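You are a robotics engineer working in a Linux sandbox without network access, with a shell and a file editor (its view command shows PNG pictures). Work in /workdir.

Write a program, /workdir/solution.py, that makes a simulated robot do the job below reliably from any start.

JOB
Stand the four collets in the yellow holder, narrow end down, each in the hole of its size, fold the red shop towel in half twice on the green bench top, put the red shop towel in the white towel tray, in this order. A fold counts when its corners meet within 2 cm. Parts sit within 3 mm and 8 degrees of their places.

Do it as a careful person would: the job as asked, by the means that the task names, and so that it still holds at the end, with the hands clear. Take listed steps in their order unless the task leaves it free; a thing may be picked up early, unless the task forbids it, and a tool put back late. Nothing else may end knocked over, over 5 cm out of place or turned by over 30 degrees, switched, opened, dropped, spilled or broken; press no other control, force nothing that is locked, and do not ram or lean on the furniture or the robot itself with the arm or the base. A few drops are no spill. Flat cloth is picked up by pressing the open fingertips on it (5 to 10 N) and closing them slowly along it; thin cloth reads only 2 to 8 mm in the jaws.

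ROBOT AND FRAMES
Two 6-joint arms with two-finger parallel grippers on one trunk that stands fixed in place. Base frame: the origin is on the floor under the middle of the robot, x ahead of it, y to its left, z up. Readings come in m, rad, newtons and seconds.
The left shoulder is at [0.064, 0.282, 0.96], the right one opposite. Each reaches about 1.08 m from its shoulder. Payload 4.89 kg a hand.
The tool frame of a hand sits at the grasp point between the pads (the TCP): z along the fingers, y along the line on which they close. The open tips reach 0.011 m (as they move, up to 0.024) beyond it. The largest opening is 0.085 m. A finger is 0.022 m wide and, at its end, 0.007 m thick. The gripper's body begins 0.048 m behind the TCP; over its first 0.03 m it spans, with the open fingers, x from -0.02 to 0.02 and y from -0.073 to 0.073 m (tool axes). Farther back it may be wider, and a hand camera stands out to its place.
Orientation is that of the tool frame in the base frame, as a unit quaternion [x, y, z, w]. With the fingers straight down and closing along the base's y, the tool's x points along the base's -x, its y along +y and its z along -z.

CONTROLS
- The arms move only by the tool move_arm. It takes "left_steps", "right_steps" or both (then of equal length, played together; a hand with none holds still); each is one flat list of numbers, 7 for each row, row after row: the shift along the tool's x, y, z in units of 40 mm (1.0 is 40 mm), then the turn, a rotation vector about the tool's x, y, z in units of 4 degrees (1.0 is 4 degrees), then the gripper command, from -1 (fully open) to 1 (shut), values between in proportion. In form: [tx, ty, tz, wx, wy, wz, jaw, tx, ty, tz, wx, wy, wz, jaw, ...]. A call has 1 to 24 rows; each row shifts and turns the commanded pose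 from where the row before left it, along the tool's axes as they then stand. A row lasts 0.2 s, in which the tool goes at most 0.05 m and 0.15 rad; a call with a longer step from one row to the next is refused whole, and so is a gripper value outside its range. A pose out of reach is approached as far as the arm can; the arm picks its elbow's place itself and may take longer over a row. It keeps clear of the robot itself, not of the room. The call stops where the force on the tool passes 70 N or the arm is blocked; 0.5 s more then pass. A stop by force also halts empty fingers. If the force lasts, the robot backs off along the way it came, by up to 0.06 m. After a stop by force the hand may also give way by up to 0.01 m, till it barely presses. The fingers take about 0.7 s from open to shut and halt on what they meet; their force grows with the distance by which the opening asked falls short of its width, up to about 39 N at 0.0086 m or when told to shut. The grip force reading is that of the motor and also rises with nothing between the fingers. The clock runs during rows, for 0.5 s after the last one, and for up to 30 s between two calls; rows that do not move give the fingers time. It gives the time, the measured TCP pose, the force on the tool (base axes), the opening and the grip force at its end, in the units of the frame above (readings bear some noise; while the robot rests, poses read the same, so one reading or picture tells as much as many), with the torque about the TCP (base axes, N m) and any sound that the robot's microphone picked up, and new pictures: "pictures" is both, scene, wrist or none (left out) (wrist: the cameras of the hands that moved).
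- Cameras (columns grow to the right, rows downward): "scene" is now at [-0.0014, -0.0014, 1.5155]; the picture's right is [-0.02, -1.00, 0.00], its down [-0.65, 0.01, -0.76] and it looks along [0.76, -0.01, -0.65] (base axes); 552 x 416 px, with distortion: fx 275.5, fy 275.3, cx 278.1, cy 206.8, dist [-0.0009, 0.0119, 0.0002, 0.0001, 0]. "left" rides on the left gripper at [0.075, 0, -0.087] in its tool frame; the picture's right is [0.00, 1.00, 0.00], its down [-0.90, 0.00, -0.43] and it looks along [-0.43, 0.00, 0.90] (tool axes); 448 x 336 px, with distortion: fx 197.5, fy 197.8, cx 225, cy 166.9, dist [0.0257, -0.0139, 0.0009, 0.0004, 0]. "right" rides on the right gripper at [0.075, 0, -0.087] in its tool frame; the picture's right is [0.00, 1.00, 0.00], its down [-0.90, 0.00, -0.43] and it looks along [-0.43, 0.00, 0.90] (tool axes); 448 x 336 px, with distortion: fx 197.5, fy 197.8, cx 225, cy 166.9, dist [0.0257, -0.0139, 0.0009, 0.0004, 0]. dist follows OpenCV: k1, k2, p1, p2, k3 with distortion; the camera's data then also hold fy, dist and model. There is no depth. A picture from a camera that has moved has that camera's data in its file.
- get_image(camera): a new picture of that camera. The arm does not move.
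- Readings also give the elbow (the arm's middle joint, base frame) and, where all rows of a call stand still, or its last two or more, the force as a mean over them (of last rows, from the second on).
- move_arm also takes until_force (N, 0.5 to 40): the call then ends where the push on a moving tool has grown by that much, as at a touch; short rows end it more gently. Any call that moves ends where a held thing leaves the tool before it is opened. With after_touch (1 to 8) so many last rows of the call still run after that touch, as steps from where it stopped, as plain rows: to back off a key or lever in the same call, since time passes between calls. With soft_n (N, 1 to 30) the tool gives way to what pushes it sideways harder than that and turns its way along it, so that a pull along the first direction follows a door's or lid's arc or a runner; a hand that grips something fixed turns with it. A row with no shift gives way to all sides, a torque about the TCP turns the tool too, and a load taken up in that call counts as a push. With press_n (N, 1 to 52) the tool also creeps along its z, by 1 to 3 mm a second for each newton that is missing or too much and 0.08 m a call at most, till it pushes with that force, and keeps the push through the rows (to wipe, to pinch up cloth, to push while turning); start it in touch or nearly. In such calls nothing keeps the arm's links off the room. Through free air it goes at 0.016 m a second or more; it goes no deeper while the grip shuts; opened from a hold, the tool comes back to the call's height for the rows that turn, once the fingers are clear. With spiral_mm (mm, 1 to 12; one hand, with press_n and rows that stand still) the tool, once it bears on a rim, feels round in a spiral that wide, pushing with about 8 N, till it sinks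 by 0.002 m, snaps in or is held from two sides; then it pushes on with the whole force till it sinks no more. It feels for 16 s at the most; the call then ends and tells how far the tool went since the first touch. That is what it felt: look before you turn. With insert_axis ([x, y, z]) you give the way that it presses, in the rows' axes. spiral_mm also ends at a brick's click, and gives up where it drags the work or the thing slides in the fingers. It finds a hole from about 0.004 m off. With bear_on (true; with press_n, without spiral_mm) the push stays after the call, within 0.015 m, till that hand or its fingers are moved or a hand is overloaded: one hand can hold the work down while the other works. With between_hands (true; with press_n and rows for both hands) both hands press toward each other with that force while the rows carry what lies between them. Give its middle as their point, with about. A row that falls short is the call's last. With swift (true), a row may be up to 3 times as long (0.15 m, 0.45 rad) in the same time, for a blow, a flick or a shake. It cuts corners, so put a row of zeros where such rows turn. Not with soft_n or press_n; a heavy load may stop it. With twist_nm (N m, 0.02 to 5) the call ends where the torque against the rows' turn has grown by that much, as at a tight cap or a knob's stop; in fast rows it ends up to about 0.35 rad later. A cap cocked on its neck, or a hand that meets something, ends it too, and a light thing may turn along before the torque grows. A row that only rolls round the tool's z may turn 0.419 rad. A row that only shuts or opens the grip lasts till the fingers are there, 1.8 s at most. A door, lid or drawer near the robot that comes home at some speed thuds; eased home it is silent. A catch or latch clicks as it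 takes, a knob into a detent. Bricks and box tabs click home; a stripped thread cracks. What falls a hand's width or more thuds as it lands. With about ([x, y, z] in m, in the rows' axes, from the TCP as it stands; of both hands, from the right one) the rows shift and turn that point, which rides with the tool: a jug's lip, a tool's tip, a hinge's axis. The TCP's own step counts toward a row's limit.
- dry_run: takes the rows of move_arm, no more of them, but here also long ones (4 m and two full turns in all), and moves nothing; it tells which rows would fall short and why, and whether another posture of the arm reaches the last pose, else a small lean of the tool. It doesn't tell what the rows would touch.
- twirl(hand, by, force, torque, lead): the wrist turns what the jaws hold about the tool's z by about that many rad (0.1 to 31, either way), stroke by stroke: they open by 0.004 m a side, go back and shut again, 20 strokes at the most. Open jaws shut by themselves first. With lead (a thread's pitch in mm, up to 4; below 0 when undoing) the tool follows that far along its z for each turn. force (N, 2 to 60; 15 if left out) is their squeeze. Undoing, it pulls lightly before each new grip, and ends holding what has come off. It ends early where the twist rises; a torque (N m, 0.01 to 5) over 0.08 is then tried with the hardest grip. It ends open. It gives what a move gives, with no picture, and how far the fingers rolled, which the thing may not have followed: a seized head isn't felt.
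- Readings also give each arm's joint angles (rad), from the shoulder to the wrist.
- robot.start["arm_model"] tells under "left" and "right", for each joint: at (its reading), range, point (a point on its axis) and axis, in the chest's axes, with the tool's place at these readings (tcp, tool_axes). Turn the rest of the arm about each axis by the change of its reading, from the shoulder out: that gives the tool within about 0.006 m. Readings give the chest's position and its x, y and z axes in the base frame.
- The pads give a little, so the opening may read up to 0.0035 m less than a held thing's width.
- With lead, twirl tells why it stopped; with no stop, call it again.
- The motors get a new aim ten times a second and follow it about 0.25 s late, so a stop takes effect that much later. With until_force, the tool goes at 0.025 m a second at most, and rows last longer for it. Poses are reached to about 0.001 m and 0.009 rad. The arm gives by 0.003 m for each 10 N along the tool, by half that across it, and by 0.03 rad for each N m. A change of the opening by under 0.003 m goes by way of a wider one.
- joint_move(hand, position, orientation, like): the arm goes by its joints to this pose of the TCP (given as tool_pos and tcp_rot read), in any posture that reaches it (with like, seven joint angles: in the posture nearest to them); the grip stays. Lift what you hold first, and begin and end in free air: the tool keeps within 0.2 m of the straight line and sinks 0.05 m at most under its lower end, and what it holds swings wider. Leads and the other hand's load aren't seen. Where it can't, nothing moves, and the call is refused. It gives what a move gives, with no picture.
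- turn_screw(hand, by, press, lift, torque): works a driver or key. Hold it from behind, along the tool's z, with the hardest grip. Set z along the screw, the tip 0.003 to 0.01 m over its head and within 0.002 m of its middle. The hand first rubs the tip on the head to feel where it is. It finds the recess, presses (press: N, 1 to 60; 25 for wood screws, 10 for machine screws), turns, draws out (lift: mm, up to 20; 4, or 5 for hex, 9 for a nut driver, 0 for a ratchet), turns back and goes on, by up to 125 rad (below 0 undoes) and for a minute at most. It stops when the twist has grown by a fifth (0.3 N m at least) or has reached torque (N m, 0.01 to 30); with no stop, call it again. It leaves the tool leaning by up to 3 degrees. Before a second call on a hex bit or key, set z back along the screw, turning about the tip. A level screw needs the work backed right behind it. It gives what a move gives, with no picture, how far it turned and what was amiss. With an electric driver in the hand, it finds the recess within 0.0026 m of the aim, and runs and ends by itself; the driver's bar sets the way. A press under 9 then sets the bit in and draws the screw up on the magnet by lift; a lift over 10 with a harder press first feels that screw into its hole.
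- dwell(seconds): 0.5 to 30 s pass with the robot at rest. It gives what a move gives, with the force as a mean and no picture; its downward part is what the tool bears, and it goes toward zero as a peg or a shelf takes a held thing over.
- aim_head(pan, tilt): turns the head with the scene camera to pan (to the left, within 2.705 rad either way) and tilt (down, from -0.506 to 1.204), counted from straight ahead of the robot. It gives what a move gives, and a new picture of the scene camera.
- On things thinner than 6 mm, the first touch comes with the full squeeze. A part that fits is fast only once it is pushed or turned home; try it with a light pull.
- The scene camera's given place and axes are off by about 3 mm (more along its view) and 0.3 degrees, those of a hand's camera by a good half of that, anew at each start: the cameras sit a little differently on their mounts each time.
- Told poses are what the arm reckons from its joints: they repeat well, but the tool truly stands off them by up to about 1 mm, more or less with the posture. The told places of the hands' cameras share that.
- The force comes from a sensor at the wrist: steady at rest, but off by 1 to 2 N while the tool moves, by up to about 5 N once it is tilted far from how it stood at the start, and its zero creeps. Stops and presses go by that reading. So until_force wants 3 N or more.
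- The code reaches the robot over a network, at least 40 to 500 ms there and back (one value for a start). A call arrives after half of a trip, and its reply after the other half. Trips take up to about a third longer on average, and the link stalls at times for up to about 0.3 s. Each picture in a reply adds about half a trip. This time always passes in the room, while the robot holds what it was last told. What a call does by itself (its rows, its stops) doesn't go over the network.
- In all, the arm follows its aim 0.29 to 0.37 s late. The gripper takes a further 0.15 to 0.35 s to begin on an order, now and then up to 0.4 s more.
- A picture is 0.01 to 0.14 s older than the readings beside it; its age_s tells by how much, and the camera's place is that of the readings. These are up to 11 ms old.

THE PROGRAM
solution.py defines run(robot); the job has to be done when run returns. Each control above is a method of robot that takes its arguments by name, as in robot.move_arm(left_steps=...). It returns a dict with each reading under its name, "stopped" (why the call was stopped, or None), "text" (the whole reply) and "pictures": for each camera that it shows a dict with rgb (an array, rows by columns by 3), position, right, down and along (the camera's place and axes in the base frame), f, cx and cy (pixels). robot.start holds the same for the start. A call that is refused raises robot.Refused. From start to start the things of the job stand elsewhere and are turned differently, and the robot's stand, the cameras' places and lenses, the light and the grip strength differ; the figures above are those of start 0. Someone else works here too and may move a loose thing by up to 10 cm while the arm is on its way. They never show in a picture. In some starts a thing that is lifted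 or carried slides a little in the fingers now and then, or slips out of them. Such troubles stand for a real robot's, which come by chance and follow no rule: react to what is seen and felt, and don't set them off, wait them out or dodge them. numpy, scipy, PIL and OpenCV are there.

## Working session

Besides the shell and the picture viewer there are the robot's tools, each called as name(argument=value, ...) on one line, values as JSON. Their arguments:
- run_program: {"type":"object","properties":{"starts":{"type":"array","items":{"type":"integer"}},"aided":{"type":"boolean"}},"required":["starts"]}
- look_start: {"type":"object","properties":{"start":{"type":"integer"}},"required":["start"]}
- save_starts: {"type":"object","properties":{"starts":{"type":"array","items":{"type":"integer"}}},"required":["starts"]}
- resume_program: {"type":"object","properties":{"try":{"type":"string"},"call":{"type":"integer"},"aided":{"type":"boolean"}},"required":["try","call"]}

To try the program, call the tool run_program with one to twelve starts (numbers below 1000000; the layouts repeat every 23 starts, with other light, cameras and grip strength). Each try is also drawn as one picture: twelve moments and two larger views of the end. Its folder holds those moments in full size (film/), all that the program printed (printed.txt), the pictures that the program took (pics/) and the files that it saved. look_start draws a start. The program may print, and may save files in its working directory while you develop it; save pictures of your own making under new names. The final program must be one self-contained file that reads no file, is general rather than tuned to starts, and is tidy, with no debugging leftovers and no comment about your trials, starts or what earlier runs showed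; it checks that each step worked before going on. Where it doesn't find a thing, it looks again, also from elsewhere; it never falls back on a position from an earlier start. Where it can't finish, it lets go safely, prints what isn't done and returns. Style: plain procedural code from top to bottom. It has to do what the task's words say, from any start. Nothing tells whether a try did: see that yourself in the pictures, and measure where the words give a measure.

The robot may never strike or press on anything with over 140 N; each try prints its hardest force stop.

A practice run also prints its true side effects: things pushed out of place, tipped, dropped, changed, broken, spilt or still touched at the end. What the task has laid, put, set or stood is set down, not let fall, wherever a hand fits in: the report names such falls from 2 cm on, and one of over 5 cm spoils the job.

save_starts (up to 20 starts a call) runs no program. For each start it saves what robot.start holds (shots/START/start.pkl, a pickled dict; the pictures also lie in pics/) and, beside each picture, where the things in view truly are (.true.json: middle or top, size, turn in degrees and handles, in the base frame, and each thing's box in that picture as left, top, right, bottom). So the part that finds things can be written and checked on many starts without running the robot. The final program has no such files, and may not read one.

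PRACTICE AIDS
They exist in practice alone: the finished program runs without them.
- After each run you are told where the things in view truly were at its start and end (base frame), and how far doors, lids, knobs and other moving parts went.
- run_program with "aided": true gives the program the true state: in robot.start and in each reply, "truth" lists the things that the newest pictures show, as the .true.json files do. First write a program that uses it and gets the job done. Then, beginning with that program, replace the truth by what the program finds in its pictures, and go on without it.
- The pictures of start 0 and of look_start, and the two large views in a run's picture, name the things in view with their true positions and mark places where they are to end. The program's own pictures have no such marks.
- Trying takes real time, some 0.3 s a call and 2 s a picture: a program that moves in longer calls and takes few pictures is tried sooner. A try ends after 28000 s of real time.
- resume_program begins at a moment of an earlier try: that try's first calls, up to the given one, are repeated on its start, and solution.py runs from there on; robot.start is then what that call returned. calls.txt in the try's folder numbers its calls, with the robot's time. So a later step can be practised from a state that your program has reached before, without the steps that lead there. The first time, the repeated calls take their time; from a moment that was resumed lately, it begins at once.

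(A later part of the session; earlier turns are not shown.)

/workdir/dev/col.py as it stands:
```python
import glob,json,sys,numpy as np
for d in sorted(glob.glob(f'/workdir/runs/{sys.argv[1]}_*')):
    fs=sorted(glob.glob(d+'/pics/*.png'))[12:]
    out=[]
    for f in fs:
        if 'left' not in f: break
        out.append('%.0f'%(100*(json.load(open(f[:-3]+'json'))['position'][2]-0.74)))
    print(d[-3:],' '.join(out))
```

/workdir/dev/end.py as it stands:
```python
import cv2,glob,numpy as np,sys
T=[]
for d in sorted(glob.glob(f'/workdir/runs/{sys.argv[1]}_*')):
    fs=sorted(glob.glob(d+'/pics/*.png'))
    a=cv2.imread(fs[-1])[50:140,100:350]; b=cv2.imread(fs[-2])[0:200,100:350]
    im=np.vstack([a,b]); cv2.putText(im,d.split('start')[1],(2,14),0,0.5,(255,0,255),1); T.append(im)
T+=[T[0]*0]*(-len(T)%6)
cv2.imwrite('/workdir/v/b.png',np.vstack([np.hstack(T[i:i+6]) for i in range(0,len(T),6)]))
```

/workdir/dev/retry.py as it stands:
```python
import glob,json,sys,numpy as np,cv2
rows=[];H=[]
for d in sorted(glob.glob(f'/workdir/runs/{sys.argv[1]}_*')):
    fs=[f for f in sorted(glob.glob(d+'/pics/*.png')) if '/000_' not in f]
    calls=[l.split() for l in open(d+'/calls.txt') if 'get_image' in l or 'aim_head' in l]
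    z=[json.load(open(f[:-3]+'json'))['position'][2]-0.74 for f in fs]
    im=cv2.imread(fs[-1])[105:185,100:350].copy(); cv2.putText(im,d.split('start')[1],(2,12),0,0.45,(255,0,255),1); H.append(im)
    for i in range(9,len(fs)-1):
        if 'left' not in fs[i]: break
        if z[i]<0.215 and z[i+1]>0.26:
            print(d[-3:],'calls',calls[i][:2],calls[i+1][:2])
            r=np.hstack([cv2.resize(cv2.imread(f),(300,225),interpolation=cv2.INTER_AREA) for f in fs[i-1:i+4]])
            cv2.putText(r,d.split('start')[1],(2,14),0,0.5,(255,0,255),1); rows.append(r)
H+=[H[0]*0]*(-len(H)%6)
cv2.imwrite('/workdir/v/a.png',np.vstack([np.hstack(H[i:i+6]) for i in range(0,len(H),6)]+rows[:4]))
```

run_program(starts=[46024,46025,46026,46027,46028,46029,46030,46031,46032,46033,46034,46035])

```text
start 46024: the program ran to its end; ended at 1599 s after 720 calls; force stops 0; side effects: none; picture: runs/082_start46024/film.png
truly, at the start (base frame, m): large collet middle [0.742, 0.373, 0.763], turned -153.0 degrees; medium collet middle [0.937, 0.158, 0.76], turned -174.0 degrees; small collet middle [0.744, 0.462, 0.757], turned -78.0 degrees; tiny collet middle [0.67, 0.219, 0.756], turned 106.0 degrees; red shop towel middle [0.872, -0.086, 0.76], its own corners [[0.856, -0.143, 0.741], [0.96, -0.179, 0.777], [0.938, -0.047, 0.741], [0.765, 0.034, 0.741]], 29% lying open; white towel tray top [0.913, -0.442, 0.744], turned -68.0 degrees
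truly, at the end (base frame, m): large collet middle [0.875, 0.25, 0.769], turned 161.0 degrees; medium collet middle [0.82, 0.25, 0.766], turned 126.0 degrees; small collet middle [0.768, 0.251, 0.763], turned -138.0 degrees; tiny collet middle [0.722, 0.25, 0.762], turned 90.0 degrees; red shop towel middle [0.911, -0.444, 0.748], its own corners [[0.85, -0.549, 0.745], [0.844, -0.54, 0.75], [0.845, -0.544, 0.748], [0.85, -0.549, 0.747]], 27% lying open; green bench top top [0.97, -0.05, 0.74], turned -90.0 degrees; white towel tray top [0.913, -0.442, 0.744], turned -68.0 degrees
Done: the collets stand in the holder and the folded towel lies in the tray.

start 46025: the program ran to its end; ended at 619 s after 307 calls; force stops 0; side effects: none; picture: runs/082_start46025/film.png
truly, at the start (base frame, m): large collet middle [0.735, 0.329, 0.763], turned 173.0 degrees; medium collet middle [0.792, 0.28, 0.76], turned 0.0 degrees; small collet middle [0.981, 0.243, 0.757], turned 69.0 degrees; tiny collet middle [0.68, 0.241, 0.756], turned 36.0 degrees; red shop towel middle [0.838, -0.085, 0.759], its own corners [[0.827, -0.133, 0.741], [0.937, -0.163, 0.776], [0.943, -0.059, 0.741], [0.713, 0.004, 0.741]], 29% lying open; green bench top top [0.97, -0.1, 0.74], turned -90.0 degrees; white towel tray top [0.914, -0.459, 0.744], turned -72.0 degrees
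truly, at the end (base frame, m): large collet middle [0.875, 0.199, 0.769], turned -142.0 degrees; medium collet middle [0.82, 0.201, 0.766], turned -60.0 degrees; small collet middle [0.769, 0.201, 0.763], turned 15.0 degrees; tiny collet middle [0.722, 0.201, 0.762], turned 81.0 degrees; red shop towel middle [0.908, -0.465, 0.747], its own corners [[0.84, -0.564, 0.747], [0.841, -0.567, 0.748], [0.837, -0.56, 0.75], [0.84, -0.566, 0.745]], 27% lying open; green bench top top [0.97, -0.1, 0.74], turned -90.0 degrees; white towel tray top [0.914, -0.459, 0.744], turned -72.0 degrees
Done: the collets stand in the holder and the folded towel lies in the tray.

start 46026: the program ran to its end; ended at 628 s after 286 calls; force stops 0; side effects: none; picture: runs/082_start46026/film.png
truly, at the start (base frame, m): large collet middle [0.64, 0.268, 0.763], turned 144.0 degrees; medium collet middle [0.68, 0.47, 0.76], turned 31.0 degrees; small collet middle [0.866, 0.35, 0.757], turned 71.0 degrees; tiny collet middle [0.781, 0.49, 0.756], turned -66.0 degrees; red shop towel middle [0.887, 0.006, 0.758], its own corners [[0.89, -0.04, 0.741], [1.006, -0.044, 0.776], [1.001, 0.052, 0.741], [0.746, 0.094, 0.741]], 30% lying open; green bench top top [0.97, 0.0, 0.74], turned -90.0 degrees; white towel tray top [0.853, -0.293, 0.744], turned -106.0 degrees
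truly, at the end (base frame, m): large collet middle [0.875, 0.301, 0.769], turned 98.0 degrees; medium collet middle [0.82, 0.301, 0.766], turned -28.0 degrees; small collet middle [0.768, 0.301, 0.763], turned -18.0 degrees; tiny collet middle [0.721, 0.3, 0.762], turned -66.0 degrees; red shop towel middle [0.845, -0.296, 0.747], its own corners [[0.73, -0.333, 0.747], [0.732, -0.338, 0.748], [0.732, -0.33, 0.75], [0.729, -0.336, 0.745]], 27% lying open; green bench top top [0.97, 0.0, 0.74], turned -90.0 degrees; white towel tray top [0.853, -0.293, 0.744], turned -106.0 degrees
Done: the collets stand in the holder and the folded towel lies in the tray.

start 46027: the program ran to its end; ended at 619 s after 285 calls; force stops 0; side effects: none; picture: runs/082_start46027/film.png
truly, at the start (base frame, m): large collet middle [0.953, 0.338, 0.763], turned 123.0 degrees; medium collet middle [0.664, 0.223, 0.76], turned 87.0 degrees; small collet middle [0.686, 0.345, 0.757], turned -26.0 degrees; tiny collet middle [0.783, 0.457, 0.756], turned -26.0 degrees; red shop towel middle [0.886, 0.016, 0.758], its own corners [[0.871, -0.033, 0.741], [1.0, -0.047, 0.776], [0.964, 0.003, 0.741], [0.779, 0.109, 0.741]], 29% lying open; green bench top top [0.97, -0.05, 0.74], turned -90.0 degrees; white towel tray top [0.869, -0.45, 0.744], turned -85.0 degrees
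truly, at the end (base frame, m): large collet middle [0.876, 0.249, 0.769], turned 173.0 degrees; medium collet middle [0.821, 0.249, 0.766], turned 27.0 degrees; small collet middle [0.768, 0.25, 0.763], turned -115.0 degrees; tiny collet middle [0.722, 0.25, 0.762], turned -25.0 degrees; red shop towel middle [0.864, -0.453, 0.747], its own corners [[0.775, -0.532, 0.746], [0.776, -0.539, 0.748], [0.773, -0.533, 0.751], [0.776, -0.535, 0.745]], 27% lying open; green bench top top [0.97, -0.05, 0.74], turned -90.0 degrees; white towel tray top [0.869, -0.45, 0.744], turned -85.0 degrees
Done: the collets stand in the holder and the folded towel lies in the tray.

start 46028: the program ran to its end; ended at 576 s after 276 calls; force stops 0; side effects: none; picture: runs/082_start46028/film.png
truly, at the start (base frame, m): large collet middle [0.929, 0.417, 0.763], turned 61.0 degrees; medium collet middle [0.966, 0.35, 0.76], turned 91.0 degrees; small collet middle [0.701, 0.311, 0.757], turned -153.0 degrees; tiny collet middle [0.849, 0.327, 0.756], turned -30.0 degrees; red shop towel middle [0.947, 0.004, 0.76], its own corners [[0.93, -0.048, 0.741], [1.032, -0.095, 0.777], [0.982, -0.041, 0.769], [0.861, 0.135, 0.741]], 25% lying open; green bench top top [0.97, -0.05, 0.74], turned -90.0 degrees; white towel tray top [0.783, -0.327, 0.744], turned -92.0 degrees; white towel tray middle [0.783, -0.327, 0.755], turned -92.0 degrees
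truly, at the end (base frame, m): large collet middle [0.875, 0.25, 0.769], turned 106.0 degrees; medium collet middle [0.819, 0.249, 0.766], turned 151.0 degrees; small collet middle [0.767, 0.251, 0.763], turned -167.0 degrees; tiny collet middle [0.722, 0.25, 0.762], turned -30.0 degrees; red shop towel middle [0.778, -0.333, 0.747], its own corners [[0.682, -0.402, 0.747], [0.678, -0.403, 0.748], [0.675, -0.396, 0.749], [0.677, -0.402, 0.745]], 28% lying open; green bench top top [0.97, -0.05, 0.74], turned -90.0 degrees; white towel tray top [0.783, -0.327, 0.744], turned -92.0 degrees
Done: the collets stand in the holder and the folded towel lies in the tray.

start 46029: the program ran to its end; ended at 1365 s after 556 calls; force stops 0; side effects: none; picture: runs/082_start46029/film.png
truly, at the start (base frame, m): large collet middle [0.862, 0.478, 0.763], turned 27.0 degrees; medium collet middle [1.032, 0.371, 0.76], turned -126.0 degrees; small collet middle [0.884, 0.402, 0.757], turned -5.0 degrees; tiny collet middle [0.652, 0.474, 0.756], turned 75.0 degrees; red shop towel middle [0.865, 0.14, 0.757], its own corners [[0.844, 0.086, 0.741], [0.946, 0.037, 0.776], [0.953, 0.147, 0.741], [0.765, 0.281, 0.741]], 30% lying open; green bench top top [0.97, 0.05, 0.74], turned -90.0 degrees; white towel tray top [0.812, -0.343, 0.744], turned -85.0 degrees; white towel tray middle [0.812, -0.343, 0.755], turned -85.0 degrees
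truly, at the end (base frame, m): large collet middle [0.876, 0.35, 0.769], turned -19.0 degrees; medium collet middle [0.82, 0.349, 0.766], turned -5.0 degrees; small collet middle [0.768, 0.349, 0.763], turned -154.0 degrees; tiny collet middle [0.721, 0.349, 0.762], turned 76.0 degrees; red shop towel middle [0.808, -0.347, 0.747], its own corners [[0.719, -0.427, 0.747], [0.719, -0.43, 0.748], [0.716, -0.424, 0.749], [0.718, -0.429, 0.745]], 27% lying open; green bench top top [0.97, 0.05, 0.74], turned -90.0 degrees; white towel tray top [0.812, -0.343, 0.744], turned -85.0 degrees
Done: the collets stand in the holder and the folded towel lies in the tray.

start 46030: the program ran to its end; ended at 570 s after 289 calls; force stops 0; side effects: none; picture: runs/082_start46030/film.png
truly, at the start (base frame, m): large collet middle [0.839, 0.341, 0.763], turned -156.0 degrees; medium collet middle [0.758, 0.455, 0.76], turned 174.0 degrees; small collet middle [0.936, 0.439, 0.757], turned -10.0 degrees; tiny collet middle [0.648, 0.172, 0.756], turned -96.0 degrees; red shop towel middle [0.866, -0.076, 0.758], its own corners [[0.829, -0.118, 0.741], [0.923, -0.192, 0.776], [0.961, -0.076, 0.741], [0.785, 0.058, 0.741]], 29% lying open; white towel tray top [0.909, -0.429, 0.744], turned -109.0 degrees
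truly, at the end (base frame, m): large collet middle [0.876, 0.249, 0.769], turned -112.0 degrees; medium collet middle [0.82, 0.251, 0.766], turned 112.0 degrees; small collet middle [0.769, 0.25, 0.763], turned 50.0 degrees; tiny collet middle [0.723, 0.25, 0.762], turned -96.0 degrees; red shop towel middle [0.905, -0.43, 0.747], its own corners [[0.79, -0.466, 0.747], [0.79, -0.472, 0.748], [0.789, -0.463, 0.75], [0.789, -0.469, 0.745]], 27% lying open; green bench top top [0.97, -0.05, 0.74], turned -90.0 degrees; white towel tray top [0.909, -0.429, 0.744], turned -109.0 degrees
Done: the collets stand in the holder and the folded towel lies in the tray.

start 46031: the program ran to its end; ended at 573 s after 279 calls; force stops 0; side effects: none; picture: runs/082_start46031/film.png
truly, at the start (base frame, m): large collet middle [0.677, 0.367, 0.763], turned 39.0 degrees; medium collet middle [0.729, 0.215, 0.76], turned 24.0 degrees; small collet middle [0.808, 0.223, 0.757], turned 10.0 degrees; tiny collet middle [0.957, 0.249, 0.756], turned -8.0 degrees; red shop towel middle [0.945, -0.097, 0.758], its own corners [[0.952, -0.149, 0.741], [1.063, -0.152, 0.776], [0.997, -0.083, 0.741], [0.791, -0.042, 0.741]], 27% lying open; green bench top top [0.97, -0.15, 0.74], turned -90.0 degrees; white towel tray top [0.787, -0.479, 0.744], turned -90.0 degrees
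truly, at the end (base frame, m): large collet middle [0.876, 0.149, 0.769], turned 84.0 degrees; medium collet middle [0.819, 0.151, 0.766], turned 40.0 degrees; small collet middle [0.768, 0.149, 0.763], turned 115.0 degrees; tiny collet middle [0.722, 0.149, 0.762], turned -9.0 degrees; red shop towel middle [0.779, -0.478, 0.748], its own corners [[0.685, -0.552, 0.747], [0.686, -0.558, 0.748], [0.685, -0.552, 0.75], [0.686, -0.556, 0.745]], 27% lying open; green bench top top [0.97, -0.15, 0.74], turned -90.0 degrees; white towel tray top [0.787, -0.479, 0.744], turned -90.0 degrees; white towel tray middle [0.787, -0.479, 0.755], turned -90.0 degrees
Done: the collets stand in the holder and the folded towel lies in the tray.

start 46032: the program ran to its end; ended at 588 s after 278 calls; force stops 0; side effects: none; picture: runs/082_start46032/film.png
truly, at the start (base frame, m): large collet middle [0.827, 0.424, 0.763], turned 132.0 degrees; medium collet middle [0.733, 0.582, 0.76], turned -113.0 degrees; small collet middle [0.661, 0.385, 0.757], turned 69.0 degrees; tiny collet middle [0.981, 0.372, 0.756], turned 125.0 degrees; red shop towel middle [0.878, 0.044, 0.757], its own corners [[0.86, -0.007, 0.741], [0.94, -0.068, 0.753], [0.976, 0.08, 0.741], [0.827, 0.178, 0.741]], 33% lying open; green bench top top [0.97, 0.05, 0.74], turned -90.0 degrees; white towel tray top [0.851, -0.362, 0.744], turned -84.0 degrees; white towel tray middle [0.851, -0.362, 0.755], turned -84.0 degrees
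truly, at the end (base frame, m): large collet middle [0.875, 0.349, 0.769], turned -122.0 degrees; medium collet middle [0.82, 0.349, 0.766], turned -53.0 degrees; small collet middle [0.769, 0.351, 0.763], turned -21.0 degrees; tiny collet middle [0.722, 0.35, 0.762], turned 125.0 degrees; red shop towel middle [0.848, -0.364, 0.747], its own corners [[0.758, -0.443, 0.747], [0.76, -0.449, 0.749], [0.757, -0.44, 0.752], [0.759, -0.446, 0.745]], 27% lying open; green bench top top [0.97, 0.05, 0.74], turned -90.0 degrees; white towel tray top [0.851, -0.362, 0.744], turned -84.0 degrees
Done: the collets stand in the holder and the folded towel lies in the tray.

start 46033: the program ran to its end; ended at 633 s after 306 calls; force stops 0; side effects: none; picture: runs/082_start46033/film.png
truly, at the start (base frame, m): large collet middle [0.852, 0.279, 0.763], turned -111.0 degrees; medium collet middle [0.66, 0.256, 0.76], turned -62.0 degrees; small collet middle [0.785, 0.278, 0.757], turned -123.0 degrees; tiny collet middle [0.96, 0.277, 0.756], turned 104.0 degrees; red shop towel middle [0.831, -0.068, 0.759], its own corners [[0.799, -0.115, 0.741], [0.881, -0.175, 0.762], [0.924, -0.108, 0.741], [0.775, 0.039, 0.741]], 28% lying open; green bench top top [0.97, -0.1, 0.74], turned -90.0 degrees; white towel tray top [0.814, -0.477, 0.744], turned -99.0 degrees; white towel tray middle [0.814, -0.477, 0.755], turned -99.0 degrees
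truly, at the end (base frame, m): large collet middle [0.876, 0.199, 0.769], turned -60.0 degrees; medium collet middle [0.82, 0.2, 0.766], turned -123.0 degrees; small collet middle [0.768, 0.199, 0.763], turned -165.0 degrees; tiny collet middle [0.721, 0.199, 0.762], turned 104.0 degrees; red shop towel middle [0.806, -0.48, 0.747], its own corners [[0.697, -0.534, 0.746], [0.699, -0.538, 0.748], [0.698, -0.529, 0.75], [0.698, -0.537, 0.745]], 27% lying open; green bench top top [0.97, -0.1, 0.74], turned -90.0 degrees; white towel tray top [0.814, -0.477, 0.744], turned -99.0 degrees; white towel tray middle [0.814, -0.477, 0.755], turned -99.0 degrees
Done: the collets stand in the holder and the folded towel lies in the tray.

start 46034: the program ran to its end; ended at 1029 s after 497 calls; force stops 0; side effects: none; picture: runs/082_start46034/film.png
truly, at the start (base frame, m): large collet middle [0.909, 0.33, 0.763], turned 59.0 degrees; medium collet middle [0.836, 0.376, 0.76], turned 121.0 degrees; small collet middle [0.801, 0.317, 0.757], turned 170.0 degrees; tiny collet middle [0.668, 0.4, 0.756], turned -8.0 degrees; red shop towel middle [0.848, -0.044, 0.757], its own corners [[0.829, -0.102, 0.741], [0.929, -0.153, 0.776], [0.929, -0.051, 0.741], [0.777, 0.004, 0.744]], 29% lying open; green bench top top [0.97, -0.05, 0.74], turned -90.0 degrees; white towel tray top [0.918, -0.455, 0.744], turned -66.0 degrees
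truly, at the end (base frame, m): large collet middle [0.876, 0.249, 0.769], turned 104.0 degrees; medium collet middle [0.82, 0.249, 0.766], turned -179.0 degrees; small collet middle [0.769, 0.25, 0.763], turned -55.0 degrees; tiny collet middle [0.722, 0.25, 0.762], turned -1.0 degrees; red shop towel middle [0.919, -0.462, 0.748], its own corners [[0.869, -0.563, 0.747], [0.864, -0.562, 0.747], [0.85, -0.566, 0.751], [0.858, -0.574, 0.745]], 27% lying open; green bench top top [0.97, -0.05, 0.74], turned -90.0 degrees; white towel tray top [0.918, -0.455, 0.744], turned -66.0 degrees
Done: the collets stand in the holder and the folded towel lies in the tray.

start 46035: the program ran to its end; ended at 546 s after 278 calls; force stops 0; side effects: none; picture: runs/082_start46035/film.png
truly, at the start (base frame, m): large collet middle [0.751, 0.486, 0.763], turned -48.0 degrees; medium collet middle [0.882, 0.31, 0.76], turned -160.0 degrees; small collet middle [0.829, 0.375, 0.757], turned -20.0 degrees; tiny collet middle [0.848, 0.181, 0.756], turned -123.0 degrees; red shop towel middle [0.869, 0.034, 0.758], its own corners [[0.85, -0.016, 0.741], [0.944, -0.085, 0.775], [0.957, 0.022, 0.741], [0.748, 0.162, 0.741]], 27% lying open; green bench top top [0.97, -0.05, 0.74], turned -90.0 degrees
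truly, at the end (base frame, m): large collet middle [0.875, 0.251, 0.769], turned -92.0 degrees; medium collet middle [0.82, 0.25, 0.766], turned -131.0 degrees; small collet middle [0.768, 0.251, 0.763], turned -109.0 degrees; tiny collet middle [0.722, 0.25, 0.762], turned -62.0 degrees; red shop towel middle [0.933, -0.41, 0.747], its own corners [[0.819, -0.448, 0.747], [0.818, -0.451, 0.748], [0.817, -0.443, 0.75], [0.815, -0.448, 0.745]], 27% lying open; green bench top top [0.97, -0.05, 0.74], turned -90.0 degrees; white towel tray top [0.938, -0.407, 0.744], turned -108.0 degrees
Done: the collets stand in the holder and the folded towel lies in the tray.
```

```bash
cd /workdir && python3 - <<'E'
import numpy as np, itertools
C={46024:[[0.85, -0.549, 0.745], [0.844, -0.54, 0.75], [0.845, -0.544, 0.748], [0.85, -0.549, 0.747]],
46025:[[0.84, -0.564, 0.747], [0.841, -0.567, 0.748], [0.837, -0.56, 0.75], [0.84, -0.566, 0.745]],
46026:[[0.73, -0.333, 0.747], [0.732, -0.338, 0.748], [0.732, -0.33, 0.75], [0.729, -0.336, 0.745]],
46027:[[0.775, -0.532, 0.746], [0.776, -0.539, 0.748], [0.773, -0.533, 0.751], [0.776, -0.535, 0.745]],
46028:[[0.682, -0.402, 0.747], [0.678, -0.403, 0.748], [0.675, -0.396, 0.749], [0.677, -0.402, 0.745]],
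46029:[[0.719, -0.427, 0.747], [0.719, -0.43, 0.748], [0.716, -0.424, 0.749], [0.718, -0.429, 0.745]],
46030:[[0.79, -0.466, 0.747], [0.79, -0.472, 0.748], [0.789, -0.463, 0.75], [0.789, -0.469, 0.745]],
46031:[[0.685, -0.552, 0.747], [0.686, -0.558, 0.748], [0.685, -0.552, 0.75], [0.686, -0.556, 0.745]],
46032:[[0.758, -0.443, 0.747], [0.76, -0.449, 0.749], [0.757, -0.44, 0.752], [0.759, -0.446, 0.745]],
46033:[[0.697, -0.534, 0.746], [0.699, -0.538, 0.748], [0.698, -0.529, 0.75], [0.698, -0.537, 0.745]],
46034:[[0.869, -0.563, 0.747], [0.864, -0.562, 0.747], [0.85, -0.566, 0.751], [0.858, -0.574, 0.745]],
46035:[[0.819, -0.448, 0.747], [0.818, -0.451, 0.748], [0.817, -0.443, 0.75], [0.815, -0.448, 0.745]]}
for k,c in C.items():
    c=np.array(c); print(k, round(1000*max(np.linalg.norm(a-b) for a,b in itertools.combinations(c,2)),1))
E
python3 dev/col.py 082; python3 dev/retry.py 082; python3 dev/end.py 082; for s in 46024 46029 46034; do cat runs/082_start$s/printed.txt; done
```

```text
46024 11.9
46025 8.4
46026 8.4
46027 7.3
46028 9.4
46029 6.8
46030 9.3
46031 6.5
46032 9.9
46033 9.4
46034 19.6
46035 8.3
024 31 31 20 16 20 20 16 20 20 15 20 21 16 21 23 40
025 31 20 16 20 19 15 31 22 19 22 31 20 16 31 20 16 20 20 16 20 21 16 21 23 40
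026 31 31 20 16 20 16 11 31 20 16 20 20 16 20 21 17 21 23 40
027 31 31 20 16 21 20 16 20 20 16 21 21 17 31 18 14 18 23 40
028 31 20 16 20 20 16 20 20 15 20 21 16 21 23 40
029 31 20 16 20 17 13 17 18 14 31 16 12 16 21 17 21 23 37 37 19 40
030 31 31 20 16 31 31 20 16 20 20 16 20 20 16 21 21 17 21 23 40
031 31 20 15 20 20 16 20 20 16 20 21 16 21 23 40
032 31 31 20 15 20 20 16 20 20 16 20 21 17 21 23 40
033 31 19 15 20 20 16 31 21 21 21 31 20 16 20 20 16 20 21 16 21 23 40
034 31 20 16 31 20 16 20 20 16 20 20 16 20 21 16 21 23 40
035 31 31 20 16 20 20 16 20 20 16 20 21 16 21 23 40
025 calls ['47', '89.5'] ['56', '107.2']
025 calls ['79', '158.6'] ['84', '167.2']
026 calls ['49', '106.3'] ['54', '114.3']
027 calls ['74', '151.7'] ['79', '160.9']
029 calls ['60', '141.7'] ['65', '152.2']
029 calls ['104', '238.1'] ['111', '256.1']
030 calls ['36', '71.2'] ['41', '79.7']
033 calls ['46', '94.3'] ['55', '111.2']
033 calls ['61', '122.8'] ['74', '154.7']
034 calls ['34', '72.0'] ['39', '80.5']
Done: the collets stand in the holder and the folded towel lies in the tray.
Done: the collets stand in the holder and the folded towel lies in the tray.
Done: the collets stand in the holder and the folded towel lies in the tray.
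```

```bash
cd /workdir && cat dev/m_cloth.py
```

```text
# ---------------------------------------------------------------- seeing the towel

def red_cells(pic):
    colours, seen = chart(pic, state["bench"] + 0.002 * (1 + state["folds"]))
    return is_red(cv2.GaussianBlur(colours, (0, 0), 0.8)) & seen & ~is_yellow(colours), seen


def crease_depth(pic, mask):
    """The strongest fine shading behind the corners that were just laid down: low where they lie smooth."""
    colours, seen = chart(pic, state["bench"] + 0.002 * (1 + state["folds"]))
    light = np.log(colours.sum(2) + 30)
    inner = cv2.erode((mask & seen).astype(np.uint8), disc(0.02)) > 0
    inner &= np.any([cells_near(xy, 0.08) for xy in state["laid"]], 0)
    return np.max(abs(cv2.GaussianBlur(light, (0, 0), 1.5) - cv2.GaussianBlur(light, (0, 0), 4))[inner], initial=0)


def corner_step(rim, box, xy):
    """How far apart the layers end at the box's corner nearest to the place, where each juts out another way."""
    diagonal = sum(way * np.sign((xy - box["middle"]) @ way) for way in (box["axis"], across(box["axis"])))
    first, second = (rim[np.argmax(rim @ heading(bearing(diagonal) + turn))] for turn in (-0.45, 0.45))
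    return np.linalg.norm(first - second)


def towel_pictures():
    """Two pictures from above and from opposite sides: in the lane by both hands, beside it by one."""
    x, y = state["towel"]
    if abs(y - state["lane"]) < 0.15:
        travel([{hand: within_reach(hand, pose((np.clip(x, 0.7, 0.8), y + 0.1 * SIDE[hand]), state["bench"] + 0.3,
                                               (0, -0.15 * SIDE[hand]), -SIDE[hand] * np.pi / 2))
                 for hand in HANDS}], width=OPEN, rest=1)
        return [picture(hand) for hand in HANDS]
    hand, pics = "left" if y > state["lane"] else "right", []
    park([OTHER[hand]])
    for yaw in (np.pi / 2, -np.pi / 2):
        go(hand, eye_pose(hand, (x, y), 0.26, yaw), width=OPEN, rest=1)
        pics.append(picture(hand))
    return pics


def view_towel():
    """The towel's outline, box and corners; what stands off the bench shows as the difference of two pictures."""
    for again in (False, True):
        if again:
            look_round("towel")
        pics = towel_pictures()
        (a, sees_a), (b, sees_b) = map(red_cells, pics)
        mask = largest_patch((a | ~sees_a) & (b | ~sees_b) & (a | b))
        if mask.sum() * CELL ** 2 > 0.008 and np.linalg.norm(cells_of(mask).mean(0) - state["towel"]) < 0.15:
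            break
    else:
        raise Stuck("cannot see the towel")
    raised = cells_of((a ^ b) & sees_a & sees_b)
    rim = outline_of(mask)
    corners = corners_of(rim)
    for corner in corners:
        spill = np.sum(np.linalg.norm(raised - corner["tip"], axis=1) < 0.04) * CELL ** 2 / 0.08
        corner["doubt"] += max(spill - 0.002, 0) / 0.002
    box = box_around(rim, 0)
    view = {"mask": mask, "rim": rim, "corners": corners, "box": box, "just laid": bool(state["laid"]),
            "creased": max(crease_depth(pic, mask) for pic in pics),
            "stepped": max((corner_step(rim, box, xy) for xy in state["laid"]), default=0)}
    state.update(towel=cells_of(mask).mean(0), laid=[])
    show_view(view, pics)
    return view


def still_there(view, hands):
    """Whether the cameras of these hands show no bare bench where the towel was seen."""
    inner = cv2.erode(view["mask"].astype(np.uint8), disc(0.015)) > 0
    bare = [np.sum(bare_cells(picture(hand), state["bench"]) & inner) * CELL ** 2 for hand in hands]
    if max(bare) > 0.0002: note(" bare", bare)
    return max(bare) < 0.0005


def corner_close_up(pic, tip, inward, within):
    """The tip of the towel's corner near the place given; that place itself where the corner does not show well."""
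    red = red_cells(pic)[0] & cells_near(tip, within + 0.06)
    corners = corners_of(outline_of(largest_patch(red)), 30) if largest_patch(red).sum() > 400 else []
    near = [corner for corner in corners if np.linalg.norm(corner["tip"] - tip) < within
            and corner["inward"] @ inward > 0.85 and corner["doubt"] < 7]
    note(" tip", tip, [(corner["tip"], round(corner["doubt"], 1)) for corner in near])
    return min(near, key=lambda corner: corner["doubt"])["tip"] if near else tip


def short_hem(view):
    """The left and right corner of a straight short hem that faces the robot more than not, or None."""
    hems = []
    for a, b in itertools.permutations(view["corners"], 2):
        run = (b["index"] - a["index"]) % len(view["rim"]) * 0.001
        line = a["tip"] - b["tip"]
        if (abs(np.linalg.norm(line) - SHORT) < 0.03 and run < SHORT + 0.03 and unit(line)[1] > 0.4
                and a["doubt"] + b["doubt"] < 9):
            hems.append((a, b))
    return min(hems, key=lambda hem: hem[0]["doubt"] + hem[1]["doubt"], default=None)


def hem_slack(hem):
    """How much cloth lies in ridges just behind the hem, told by how its corners point towards each other."""
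    left, right = (corner["tip"] + 0.05 * np.sqrt(2) * corner["inward"] for corner in hem)
    return np.clip(SHORT - 0.1 - np.linalg.norm(left - right), 0, 0.04)


def is_folded(view, folds):
    """Whether the outline is the full rectangle of a towel folded so often with its corners together.

    Sliding skews the outline a little, so the narrow limits hold only for a towel that has just been laid down.
    """
    over = 2 * view["box"]["half"] - SIZES[folds]
    limits = np.add(OVERSIZE[folds], 0 if view["just laid"] else 0.004)
    filled = view["mask"].sum() * CELL ** 2 / np.prod(2 * view["box"]["half"])
    notch = CELL * cv2.distanceTransform(hull_of(view["mask"]), cv2.DIST_L2, 5)[~view["mask"]].max()
    note(" folded?", folds, over, filled, view["creased"], notch, float(view["stepped"]))
    return (all(over > -0.005) and all(over < limits) and filled > 0.86 and notch < 0.012
            and view["creased"] < 0.11 and view["stepped"] < 0.019)


# ---------------------------------------------------------------- spreading and sliding the towel

def holds_cloth(hand):
    return 0.0006 < opening(hand) < 0.02 and state["jaws"][hand] == 0


def lift_hands(hands, height):
    travel([{hand: within_reach(hand, shifted(where(hand), height * UP)) for hand in hands}], step=0.02)


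def pinch_pose(hand, corner):
    """Cost and pose of the easiest way to set both open fingertips on the corner, one behind the other."""
    spot, best = corner["tip"] + PLEAT_INSET * corner["inward"], (np.inf, None)
    deeper = np.clip((state["front"] + 0.03 - spot[0]) / max(corner["inward"][0], 0.1), 0, 0.06)
    spot = spot + deeper * corner["inward"]
    if (spot[0] < state["front"] + 0.025 or outside_box(state["holder"], spot) < 0.02
            or abs(outside_box(state["tray"], spot)) < 0.025):
        return best
    for flip, twist, lean in itertools.product((1, -1), (0, 0.25, -0.25, 0.5, -0.5), np.arange(-0.5, 0.51, 0.125)):
        yaw = wrap(bearing(corner["inward"]) + flip * np.pi / 2 + twist)
        cost = 2 * abs(twist) + abs(lean) + 8 * lean ** 2 + 40 * deeper + 0.05 * abs(yaw + SIDE[hand] * 1.2)
        q = pose(spot, state["bench"] + 0.011 * abs(np.sin(lean)) - tip_shortfall(PLEAT), lean * heading(yaw), yaw)
        if (cost < best[0] and abs(yaw) < 2.6 and reaches(hand, shifted(q, 0.05 * UP), 0.02)
                and headroom(hand, q) > 0.01 and finger_room(q, PLEAT, state["obstacles"]) > 0.006):
            best = (cost, q)
    return best


def pinch(view, hand, q):
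    """Presses the open fingertips on the cloth, closes them slowly along it and lifts; a weak hold is given up."""
    go(hand, within_reach(hand, shifted(q, 0.12 * UP)), shifted(q, 0.08 * UP), width=PLEAT, rest=1)
    if not still_there(view, [hand]):
        return
    go(hand, shifted(q, 0.035 * UP), step=0.02)
    go(hand, shifted(q, -0.008 * UP), step=0.0035, until_force=4)
    here = where(hand)
    if here[2] > q[2] + 0.018:
        lift_hands([hand], 0.08)
        return
    widths = [PLEAT] * 4 + list(np.linspace(PLEAT, 0.008, 9)[1:]) + [0.008] * 3 + [0] * 4
    play({hand: [here] * len(widths)}, {hand: widths}, press_n=7, insert_axis=(axes(here).T @ -UP).tolist())
    squeeze([hand])
    note("pinch", hand, q, here[2], opening(hand), state["reading"][hand + "_grip_force"])
    lift_hands([hand], 0.07)
    note(" lifted", opening(hand), state["reading"][hand + "_grip_force"])
    firm = opening(hand) > 0.0018 and state["reading"][hand + "_grip_force"] > 10
    if holds_cloth(hand) and not firm and len(state["tried"]) < 4:
        go(hand, shifted(q, 0.015 * UP), step=0.005, until_force=4)
        set_jaws([hand], PLEAT)
        lift_hands([hand], 0.08)


def drag_over_edge(hand):
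    """Lets the towel hang from the hand in front of the bench and draws it over the edge, which opens it."""
    front, length = state["front"], np.hypot(SHORT, LONG) - 0.04
    yaw = np.pi / 2 * np.sign(where(hand)[5])

    def at(x, height):
        return within_reach(hand, pose((x, state["lane"]), state["bench"] + height, yaw=yaw))

    end = max(x for x in np.arange(0.8, front + 0.06 + length, 0.005)
              if reaches(hand, at(x, 0.015)) and np.linalg.norm(at(x, 0.015)[3:5]) < 0.8)
    rest = front + 0.06 + length - end
    for poses, step in (([at(np.clip(state["towel"][0], 0.72, 0.85), 0.28), at(front + 0.06, length + 0.02)], 0.035),
                        ([at(front - 0.08, length), at(front - 0.08, 0.2), at(front - 0.07, 0.04)], 0.035),
                        ([at(x, 0.03) for x in np.linspace(front + 0.1, end, 4)], 0.025),
                        ([at(end - 0.01, 0.03 + 1.5 * rest), at(end, 0.015)], 0.025)):
        if holds_cloth(hand):
            go(hand, *poses, step=step)
    set_jaws([hand], PLEAT)
    lift_hands([hand], 0.08)
    state.update(towel=np.array([0.82, state["lane"]]), dragged=True, tried=[])


def press_along(view, stations):
    """Sets the fingertips on the cloth at the first station and slides it through the others; tells whether it did."""
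    hands = list(stations[0])
    travel([{hand: within_reach(hand, shifted(q, 0.08 * UP)) for hand, q in stations[0].items()}], width=0.02, rest=1)
    if view is not None and not still_there(view, hands):
        return False
    travel([{hand: shifted(q, 0.02 * UP) for hand, q in stations[0].items()}], step=0.02)
    for hand, q in stations[0].items():
        go(hand, shifted(q, -0.01 * UP), step=0.0025, until_force=3)
    rise = {hand: where(hand)[2] - state["bench"] for hand in hands}
    travel([{hand: shifted(q, rise[hand] * UP) for hand, q in poses.items()} for poses in stations[:1] * 2 + stations],
           step=0.012, turn=0.08, press_n=5)
    note("slide", [stations[-1][hand] - stations[0][hand] for hand in hands], list(rise.values()))
    lift_hands(hands, 0.04)
    return True


def faces_edge(corner):
    return corner["tip"][0] < state["front"] + 0.11 and corner["inward"][0] > 0.8


def way_to_edge(view, hand, corner):
    """Poses that slide the corner up to the bench's edge, or from there over it; None where that way is not free."""
    spot = corner["tip"] + LEAD * corner["inward"]
    goal = np.array([state["front"] + LEAD + (-EDGE_GAP - CORNER_BITE if faces_edge(corner) else 0.04),
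                     np.clip(corner["tip"][1], state["lane"] - 0.1, state["lane"] + 0.1)])
    path = np.linspace(spot, goal, 12)
    ahead = path[np.linalg.norm(path - spot, axis=1) > LEAD + 0.02]
    if (spot[0] < state["front"] + 0.012 or corner["inward"][0] < -0.3
            or any(view["mask"][row, col] for col, row in to_cells(ahead).astype(int))
            or min(outside_box(state[name], path).min() for name in ("holder", "tray")) < 0.05):
        return None
    return [within_reach(hand, pose(xy, state["bench"], yaw=yaw))
            for xy, yaw in zip(path, np.linspace(bearing(corner["inward"]), 0, 12))]


def draw_out(view):
    """Takes the towel by its likeliest corner and draws it out; after a drag that is mostly the one that trailed.

    A pleat leaves a crease, so the corner is slid over the bench's edge and gripped flat wherever that can be done.
    """
    choices = []
    for corner, hand in itertools.product(view["corners"], HANDS):
        track = None if state["layered"] else way_to_edge(view, hand, corner)
        if track:
            cost, q = np.linalg.norm(track[0][3:5]) - SIDE[hand] * track[0][1] - 3, None
        else:
            cost, q = pinch_pose(hand, corner)
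        tried = sum(np.linalg.norm(corner["tip"] - tip) < 0.02 for tip in state["tried"])
        trailed = state["dragged"] and corner["tip"][0] < view["rim"][:, 0].min() + 0.01
        choices.append((cost + corner["doubt"] + 2 * tried - 3 * trailed, hand, corner, track, q))
    cost, hand, corner, track, q = min(choices, key=lambda choice: choice[0], default=[np.inf] * 5)
    if cost == np.inf:
        raise Stuck("cannot get hold of the towel")
    state["tried"].append(corner["tip"])
    park([OTHER[hand]])
    if not track:
        pinch(view, hand, q)
    elif press_along(view, [{hand: q} for q in track]):
        state["towel"] = state["towel"] + (track[-1] - track[0])[:2] / 2
        if faces_edge(corner) and grip_overhang({hand: edge_pose(hand, track[-1][1], 0)}):
            lift_from_edge(hand)
    if holds_cloth(hand):
        state["layered"] = track is not None and opening(hand) > 0.0022
        drag_over_edge(hand)


def slide(view, spots, pivot, goal, turn, spread=0.0):
    """With fingertips on two spots, brings the towel's pivot to the goal and turns it; tells whether it did."""
    def track(yaw, tilt):
        stations = []
        for part in np.linspace(0, 1, 6):
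            spin = np.c_[heading(part * turn), across(heading(part * turn))]
            left, right = (pivot + part * (goal - pivot) + spin @ (spot - pivot) for spot in spots)
            line = unit(left - right)
            left, right = left + part * spread / 2 * line, right - part * spread / 2 * line
            stations.append({hand: within_reach(hand, pose(xy, state["bench"], -SIDE[hand] * tilt * line,
                                                           bearing(line) - np.pi / 2 - SIDE[hand] * yaw))
                             for hand, xy in zip(HANDS, (left, right))})
        return stations

    def room(stations):
        return min(min(0.025, gap_between(poses), *(headroom(hand, q) + 0.015 for hand, q in poses.items()))
                   for poses in stations)

    return press_along(view, max((track(yaw, tilt) for tilt in (0, 0.15, 0.3) for yaw in (0, np.pi / 2)), key=room))


def slide_hem(view, left, right, x, inset=0.035):
    """Brings the towel's near edge, given by its ends, square across the lane at x; a single hem is drawn taut."""
    along, inset = unit(left - right), min(inset, np.linalg.norm(left - right) / 2 - 0.05)
    spots = [end - side * inset * along - 0.05 * across(along) for end, side in ((left, 1), (right, -1))]
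    spread = 0 if state["folds"] else hem_slack(short_hem(view)) + TAUT
    note(" spread", spread)
    turn = wrap(np.pi / 2 - bearing(along))
    return slide(view, spots, (left + right) / 2, np.array([x, state["lane"]]), turn, spread)


def line_up_spread(view):
    """Gives the ends of a short hem that lies flat and square near the bench's edge, or makes one move towards that.

    The side to which the halved towel will lie open is chosen so that the corner last dragged by ends lowest.
    """
    hem = short_hem(view)
    if hem is not None and (state["dragged"] or not state["layered"]):
        left, right = (corner["tip"] for corner in hem)
        askew = left[0] - right[0]
        if abs(askew) > 0.03 or np.linalg.norm((left + right) / 2 - [state["front"] + 0.04, state["lane"]]) > 0.03:
            if abs(askew) > 0.08:
                state["open side"] = np.sign(askew)
            slide_hem(view, left, right, state["front"] + 0.035, 0.05)
            return None
        if all(corner["doubt"] < 4.5 for corner in hem) and abs(np.linalg.norm(left - right) - SHORT) < 0.017:
            return left, right
    draw_out(view)
    return None


def line_up_folded(view):
    """Gives the near ends of the folded towel once it lies lengthwise in the lane, or turns it towards that."""
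    middle, axis, half = (view["box"][key] for key in ("middle", "axis", "half"))
    goal, turn = np.array([state["front"] + 0.04 + half[0], state["lane"]]), -bearing(axis)
    if abs(turn) < 0.12 and np.linalg.norm(middle - goal) < 0.025:
        ends = [middle - (half[0] - 0.002) * axis + side * (half[1] - 0.002) * across(axis) for side in (1, -1)]
        return [next((corner["tip"] for corner in view["corners"] if np.linalg.norm(corner["tip"] - end) < 0.012), end)
                for end in ends]
    if abs(turn) > 1.1:
        turn = (-0.8 if state["folds"] == 1 else 0.8) * state["open side"]
    spots = [middle + side * 0.75 * half[1] * heading(np.pi / 2 - turn / 2) for side in (1, -1)]
    slide(view, spots, middle, goal, turn)
    return None


# ---------------------------------------------------------------- taking the towel at the bench's edge

def edge_pose(hand, y, splay):
    """The flattest pose in which the hand meets the bench's front edge, with its wrist swung outward by the splay."""
    for lean in np.arange(1.45, 0.9, -0.02):
        q = pose((state["front"] - EDGE_GAP, y), state["bench"] + 0.001, lean * heading(-SIDE[hand] * splay),
                 -SIDE[hand] * (np.pi / 2 + splay))
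        if reaches(hand, shifted(q, [-0.03, 0, -0.01]), 0.005):
            break
    return q


def grip_overhang(poses):
    """Lifts the jutting cloth with the lower finger and shuts the upper one on it; after a miss it is slid back.

    The finger draws back as it rises, which strokes a drooping corner straight. Four layers are first bent
    upward as they will be when laid down, so that they don't shift against each other then.
    """
    def lower_pad_at(x, z, width=0.055):
        return {hand: shifted(q, [x, 0, z] + axes(q) @ [0, np.sign(axes(q)[2, 1]) * width / 2, tip_shortfall(width)])
                for hand, q in poses.items()}

    def narrow(z, to):
        widths = [*np.linspace(0.055, to, 7), to, to]
        play({hand: [lower_pad_at(-STROKE, z, width)[hand] for width in widths] for hand in poses},
             {hand: [*widths[1:], to] for hand in poses})

    depth, slot = 0.033 + 0.006 * state["folds"], 0.01 + 0.002 * state["folds"]
    travel([lower_pad_at(-0.005 - depth, 0.06), lower_pad_at(-0.01 - depth, -depth)], width=0.055)
    travel([lower_pad_at(0.001, -depth)], step=0.015)
    travel([lower_pad_at(0.001, -0.02), lower_pad_at(-0.005, -0.011), lower_pad_at(-STROKE, 0)], step=0.005)
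    if state["folds"] < 2:
        narrow(0, slot)
        travel([lower_pad_at(0.002, -0.002, slot), lower_pad_at(0, -0.002, slot)], step=0.004)
    else:
        poses = {hand: pose(q, q[2], unit(q[3:5]), q[5]) for hand, q in poses.items()}
        travel([lower_pad_at(-STROKE, 0.003)], turn=0.08)
        narrow(0.003, 0.009)
    snap("jaws", *poses)
    squeeze(poses)
    note("gripped", [(opening(hand), state["reading"][hand + "_grip_force"]) for hand in poses])
    if all(map(holds_cloth, poses)):
        return True
    set_jaws(poses, 0.03, rest=2)
    travel([lower_pad_at(-0.04, -0.012, 0.03), lower_pad_at(-0.04, 0.08)], step=0.02)
    middle = np.array([state["front"] + 0.07, np.mean([q[1] for q in poses.values()])])
    slide(None, [middle + [0, 0.05], middle - [0, 0.05]], middle, middle + [0.06, 0], 0)
    return False


def carry(stations, step):
    """Takes the hands that hold the towel through the stations; tells whether they all still hold it."""
    for _ in range(2):
        if not all(map(holds_cloth, stations[0])) or not travel(stations, step=step, rest=1):
            break
    return all(map(holds_cloth, stations[0]))


def lift_from_edge(hand):
    """Raises the corner held at the bench's edge to above the bench."""
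    start = where(hand)
    return carry([{hand: pose(start[:2] + [x, 0], state["bench"] + height, (lean, 0), start[5])}
                  for x, height, lean in ((0.015, 0.055, 1.1), (0.08, 0.165, 0.6), (0.16, 0.27, 0.15))], 0.015)


def release(hands, way):
    """Opens the jaws so that only the finger on the side given moves away, and never downward; then lifts the hands."""
    widths = list(np.linspace(0, 0.045, 8)[1:]) + [0.045] * 3
    tracks = {}
    for hand in hands:
        q = where(hand)
        slope = abs(axes(q)[2, 1])
        tracks[hand] = [shifted(q, np.r_[way, slope + 4 * width] * width / 2) for width in [0, 0] + widths[:-2]]
    play(tracks, {hand: [max(width, 0.009) for width in widths] for hand in hands})
    lift_hands(hands, 0.05)


def after_slip():
    """Frees the hands; one that still holds the towel first draws it onto the bench."""
    for hand in HANDS:
        if not holds_cloth(hand):
            go(hand, shifted(where(hand), [-0.02, 0, 0.06]), width=OPEN)
            park([hand])
    for hand in filter(holds_cloth, HANDS):
        lift_hands([hand], 0.06)
        drag_over_edge(hand)
    look_round("towel")
    state.update(layered=state["folds"] > 0, folds=0)


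# ---------------------------------------------------------------- steps 2 and 3: folding and stowing

def fold(width):
    """Takes the two jutting corners and lays them on the opposite two.

    The open towel is first hung in front of the bench and drawn flat over its edge, and is folded back towards
    the robot. The halved one, whose layers are to stay together, stays on the bench and is folded away from it.
    """
    for splay in np.arange(0, 0.4, 0.04):
        poses = {hand: edge_pose(hand, state["lane"] + SIDE[hand] * (width / 2 - INSET), splay) for hand in HANDS}
        if gap_between(poses) > 0.06:
            break
    if not grip_overhang(poses):
        return
    front, span = state["front"], where("left")[1] - where("right")[1] - 0.002
    half = SIZES[state["folds"]][0] / 2
    way = 1 if state["folds"] else -1
    origin, ahead = np.array([front + (0.07 + half if way > 0 else 0.035), state["lane"]]), heading(0)

    def at(x, height, lean=0.0):
        return {hand: within_reach(hand, pose(origin + x * ahead + side * span / 2 * across(ahead),
                                              state["bench"] + height, lean * ahead - side * splay * across(ahead),
                                              bearing(ahead) - side * (np.pi / 2 + splay * lean / 2)))
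                for hand, side in SIDE.items()}

    def arc(degrees, lean=0.0):
        x, height = (half - 0.028) * heading(np.radians(degrees))
        return at(-way * (half + x), height, -way * lean)

    def far_hem(within):
        left, right = (corner_close_up(picture(hand), origin + SIDE[hand] * (span / 2 + INSET) * across(ahead),
                                       unit(-way * ahead - SIDE[hand] * across(ahead)), within) for hand in HANDS)
        return (left + right) / 2, across(unit(right - left))

    edge = front - origin[0]
    if way < 0:
        held = (carry([at(edge - 0.03, 0.1, 1.1), at(edge - 0.06, LONG - 0.02, 0.2),
                       at(edge - 0.09, LONG - 0.07)], 0.035)
                and carry([at(edge - 0.07, 0.04)], 0.035)
                and carry([at(edge + half, 0.03), at(edge + LONG - 0.012, 0.08)], 0.025)
                and carry([arc(degrees) for degrees in (50, 70, 90, 105)], 0.02))
    else:
        held = carry([at(edge - 0.02, 0.04, 1.0), at(edge - 0.015, 0.085, 0.5),
                      arc(70, -0.2), arc(90), arc(105)], 0.015)
    lean, height, tab = (0.25, 0.024, 0.025) if state["folds"] else (0.2, 0.016, 0.027)
    if held:
        origin, ahead = far_hem(0.05)
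        snap("target", *HANDS, size=2)
        held = carry([at(-way * (tab + 0.9 * (above - height)), above, -way * lean)
                      for above in (0.57 * half, 0.035)], 0.015)
    if held:
        origin, ahead = far_hem(0.02)
        held = carry([at(-way * tab, height, -way * lean)], 0.01)
    if not held:
        after_slip()
        return
    note(" forces", force("left"), force("right"))
    snap("down", *HANDS)
    release(HANDS, way * ahead)
    snap("free", *HANDS)
    state.update(folds=state["folds"] + 1, towel=origin - way * half / 2 * ahead, dragged=False,
                 laid=[q[:2] for q in at(0, 0).values()])


def stow(view, corner):
    """Takes the towel by the corner where its four layers end, lays it into the tray and pats that corner flat."""
    tray, floor, middle = state["tray"], state["bench"] + TRAY_FLOOR, view["box"]["middle"]
    turn, half = wrap(np.pi - bearing(corner - middle)), np.hypot(SHORT, LONG) / 4
    if not slide(view, [middle + side * 0.055 * heading(np.pi / 2 - turn / 2) for side in (1, -1)], corner,
                 np.array([state["front"] - EDGE_GAP - STROKE - STACK_BITE, state["lane"]]), turn):
        return
    park(["left"])
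    side, free = state["open side"], 2 * half - STACK_BITE
    if not grip_overhang({"right": edge_pose("right", state["lane"], 0) * [1, 1, 1, 1, 1, side]}):
        return

    def ahead():
        return heading(bearing(tray["axis"]) - side * np.arctan2(SHORT, LONG))

    def at(x, height, lean=0.15):
        return {"right": within_reach("right", pose(tray["middle"] + x * ahead(), floor + height, lean * ahead(),
                                                    bearing(ahead()) + side * np.pi / 2))}

    held = lift_from_edge("right") and carry([at(half, free + 0.06)], 0.02)
    if held:
        follow_tray()
        park(["left"])
        snap("hang", "right", size=2)
        held = (carry([at(half + 0.055, free + 0.05)], 0.02)
                and carry([at(half + 0.055, free + 0.018), at(half + 0.015, free - 0.01, 0.4),
                           at(half + 0.025 - 0.65 * free, 0.5 * free, 0.7)], 0.01)
                and carry([at(half + 0.03 - free, 0.045, 0.8), at(half + 0.004 - free, 0.02, 0.7)], 0.008))
    if not held:
        after_slip()
        return
    note(" forces", force("right"))
    snap("down", "right", size=2)
    release(["right"], -ahead())
    snap("half", "right", size=2)
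    travel([at(0.035 - half, 0.07, 0), at(0.035 - half, 0.03, 0)], width=0.01, step=0.015)
    travel([at(0.035 - half, -0.002, 0)], step=0.003, until_force=3)
    lift_hands(["right"], 0.07)
    snap("free", "right", size=2)
    state.update(towel=tray["middle"], laid=[tray["middle"] - half * ahead()])


def fold_and_stow_towel():
    """Looks at the towel before each move, so that whatever went wrong is taken up again from where it stands."""
    for _ in range(MOVES):
        view = view_towel()
        if state["folds"] and not is_folded(view, state["folds"]):
            state.update(folds=0, layered=True)
        outside = outside_box(state["tray"], view["rim"])
        if state["folds"] == 2 and outside.max() < 0:
            return
        if np.median(outside) < 0.02:
            state["folds"] = 0
        ends = line_up_folded(view) if state["folds"] else line_up_spread(view)
        if ends is not None and state["folds"] == 2:
            stow(view, ends[0] if state["open side"] > 0 else ends[1])
        elif ends is not None and slide_hem(view, *ends, state["front"] - OVERHANG):
            fold(np.linalg.norm(ends[0] - ends[1]) if state["folds"] else SHORT)
    raise Stuck("the towel does not stay folded")
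```

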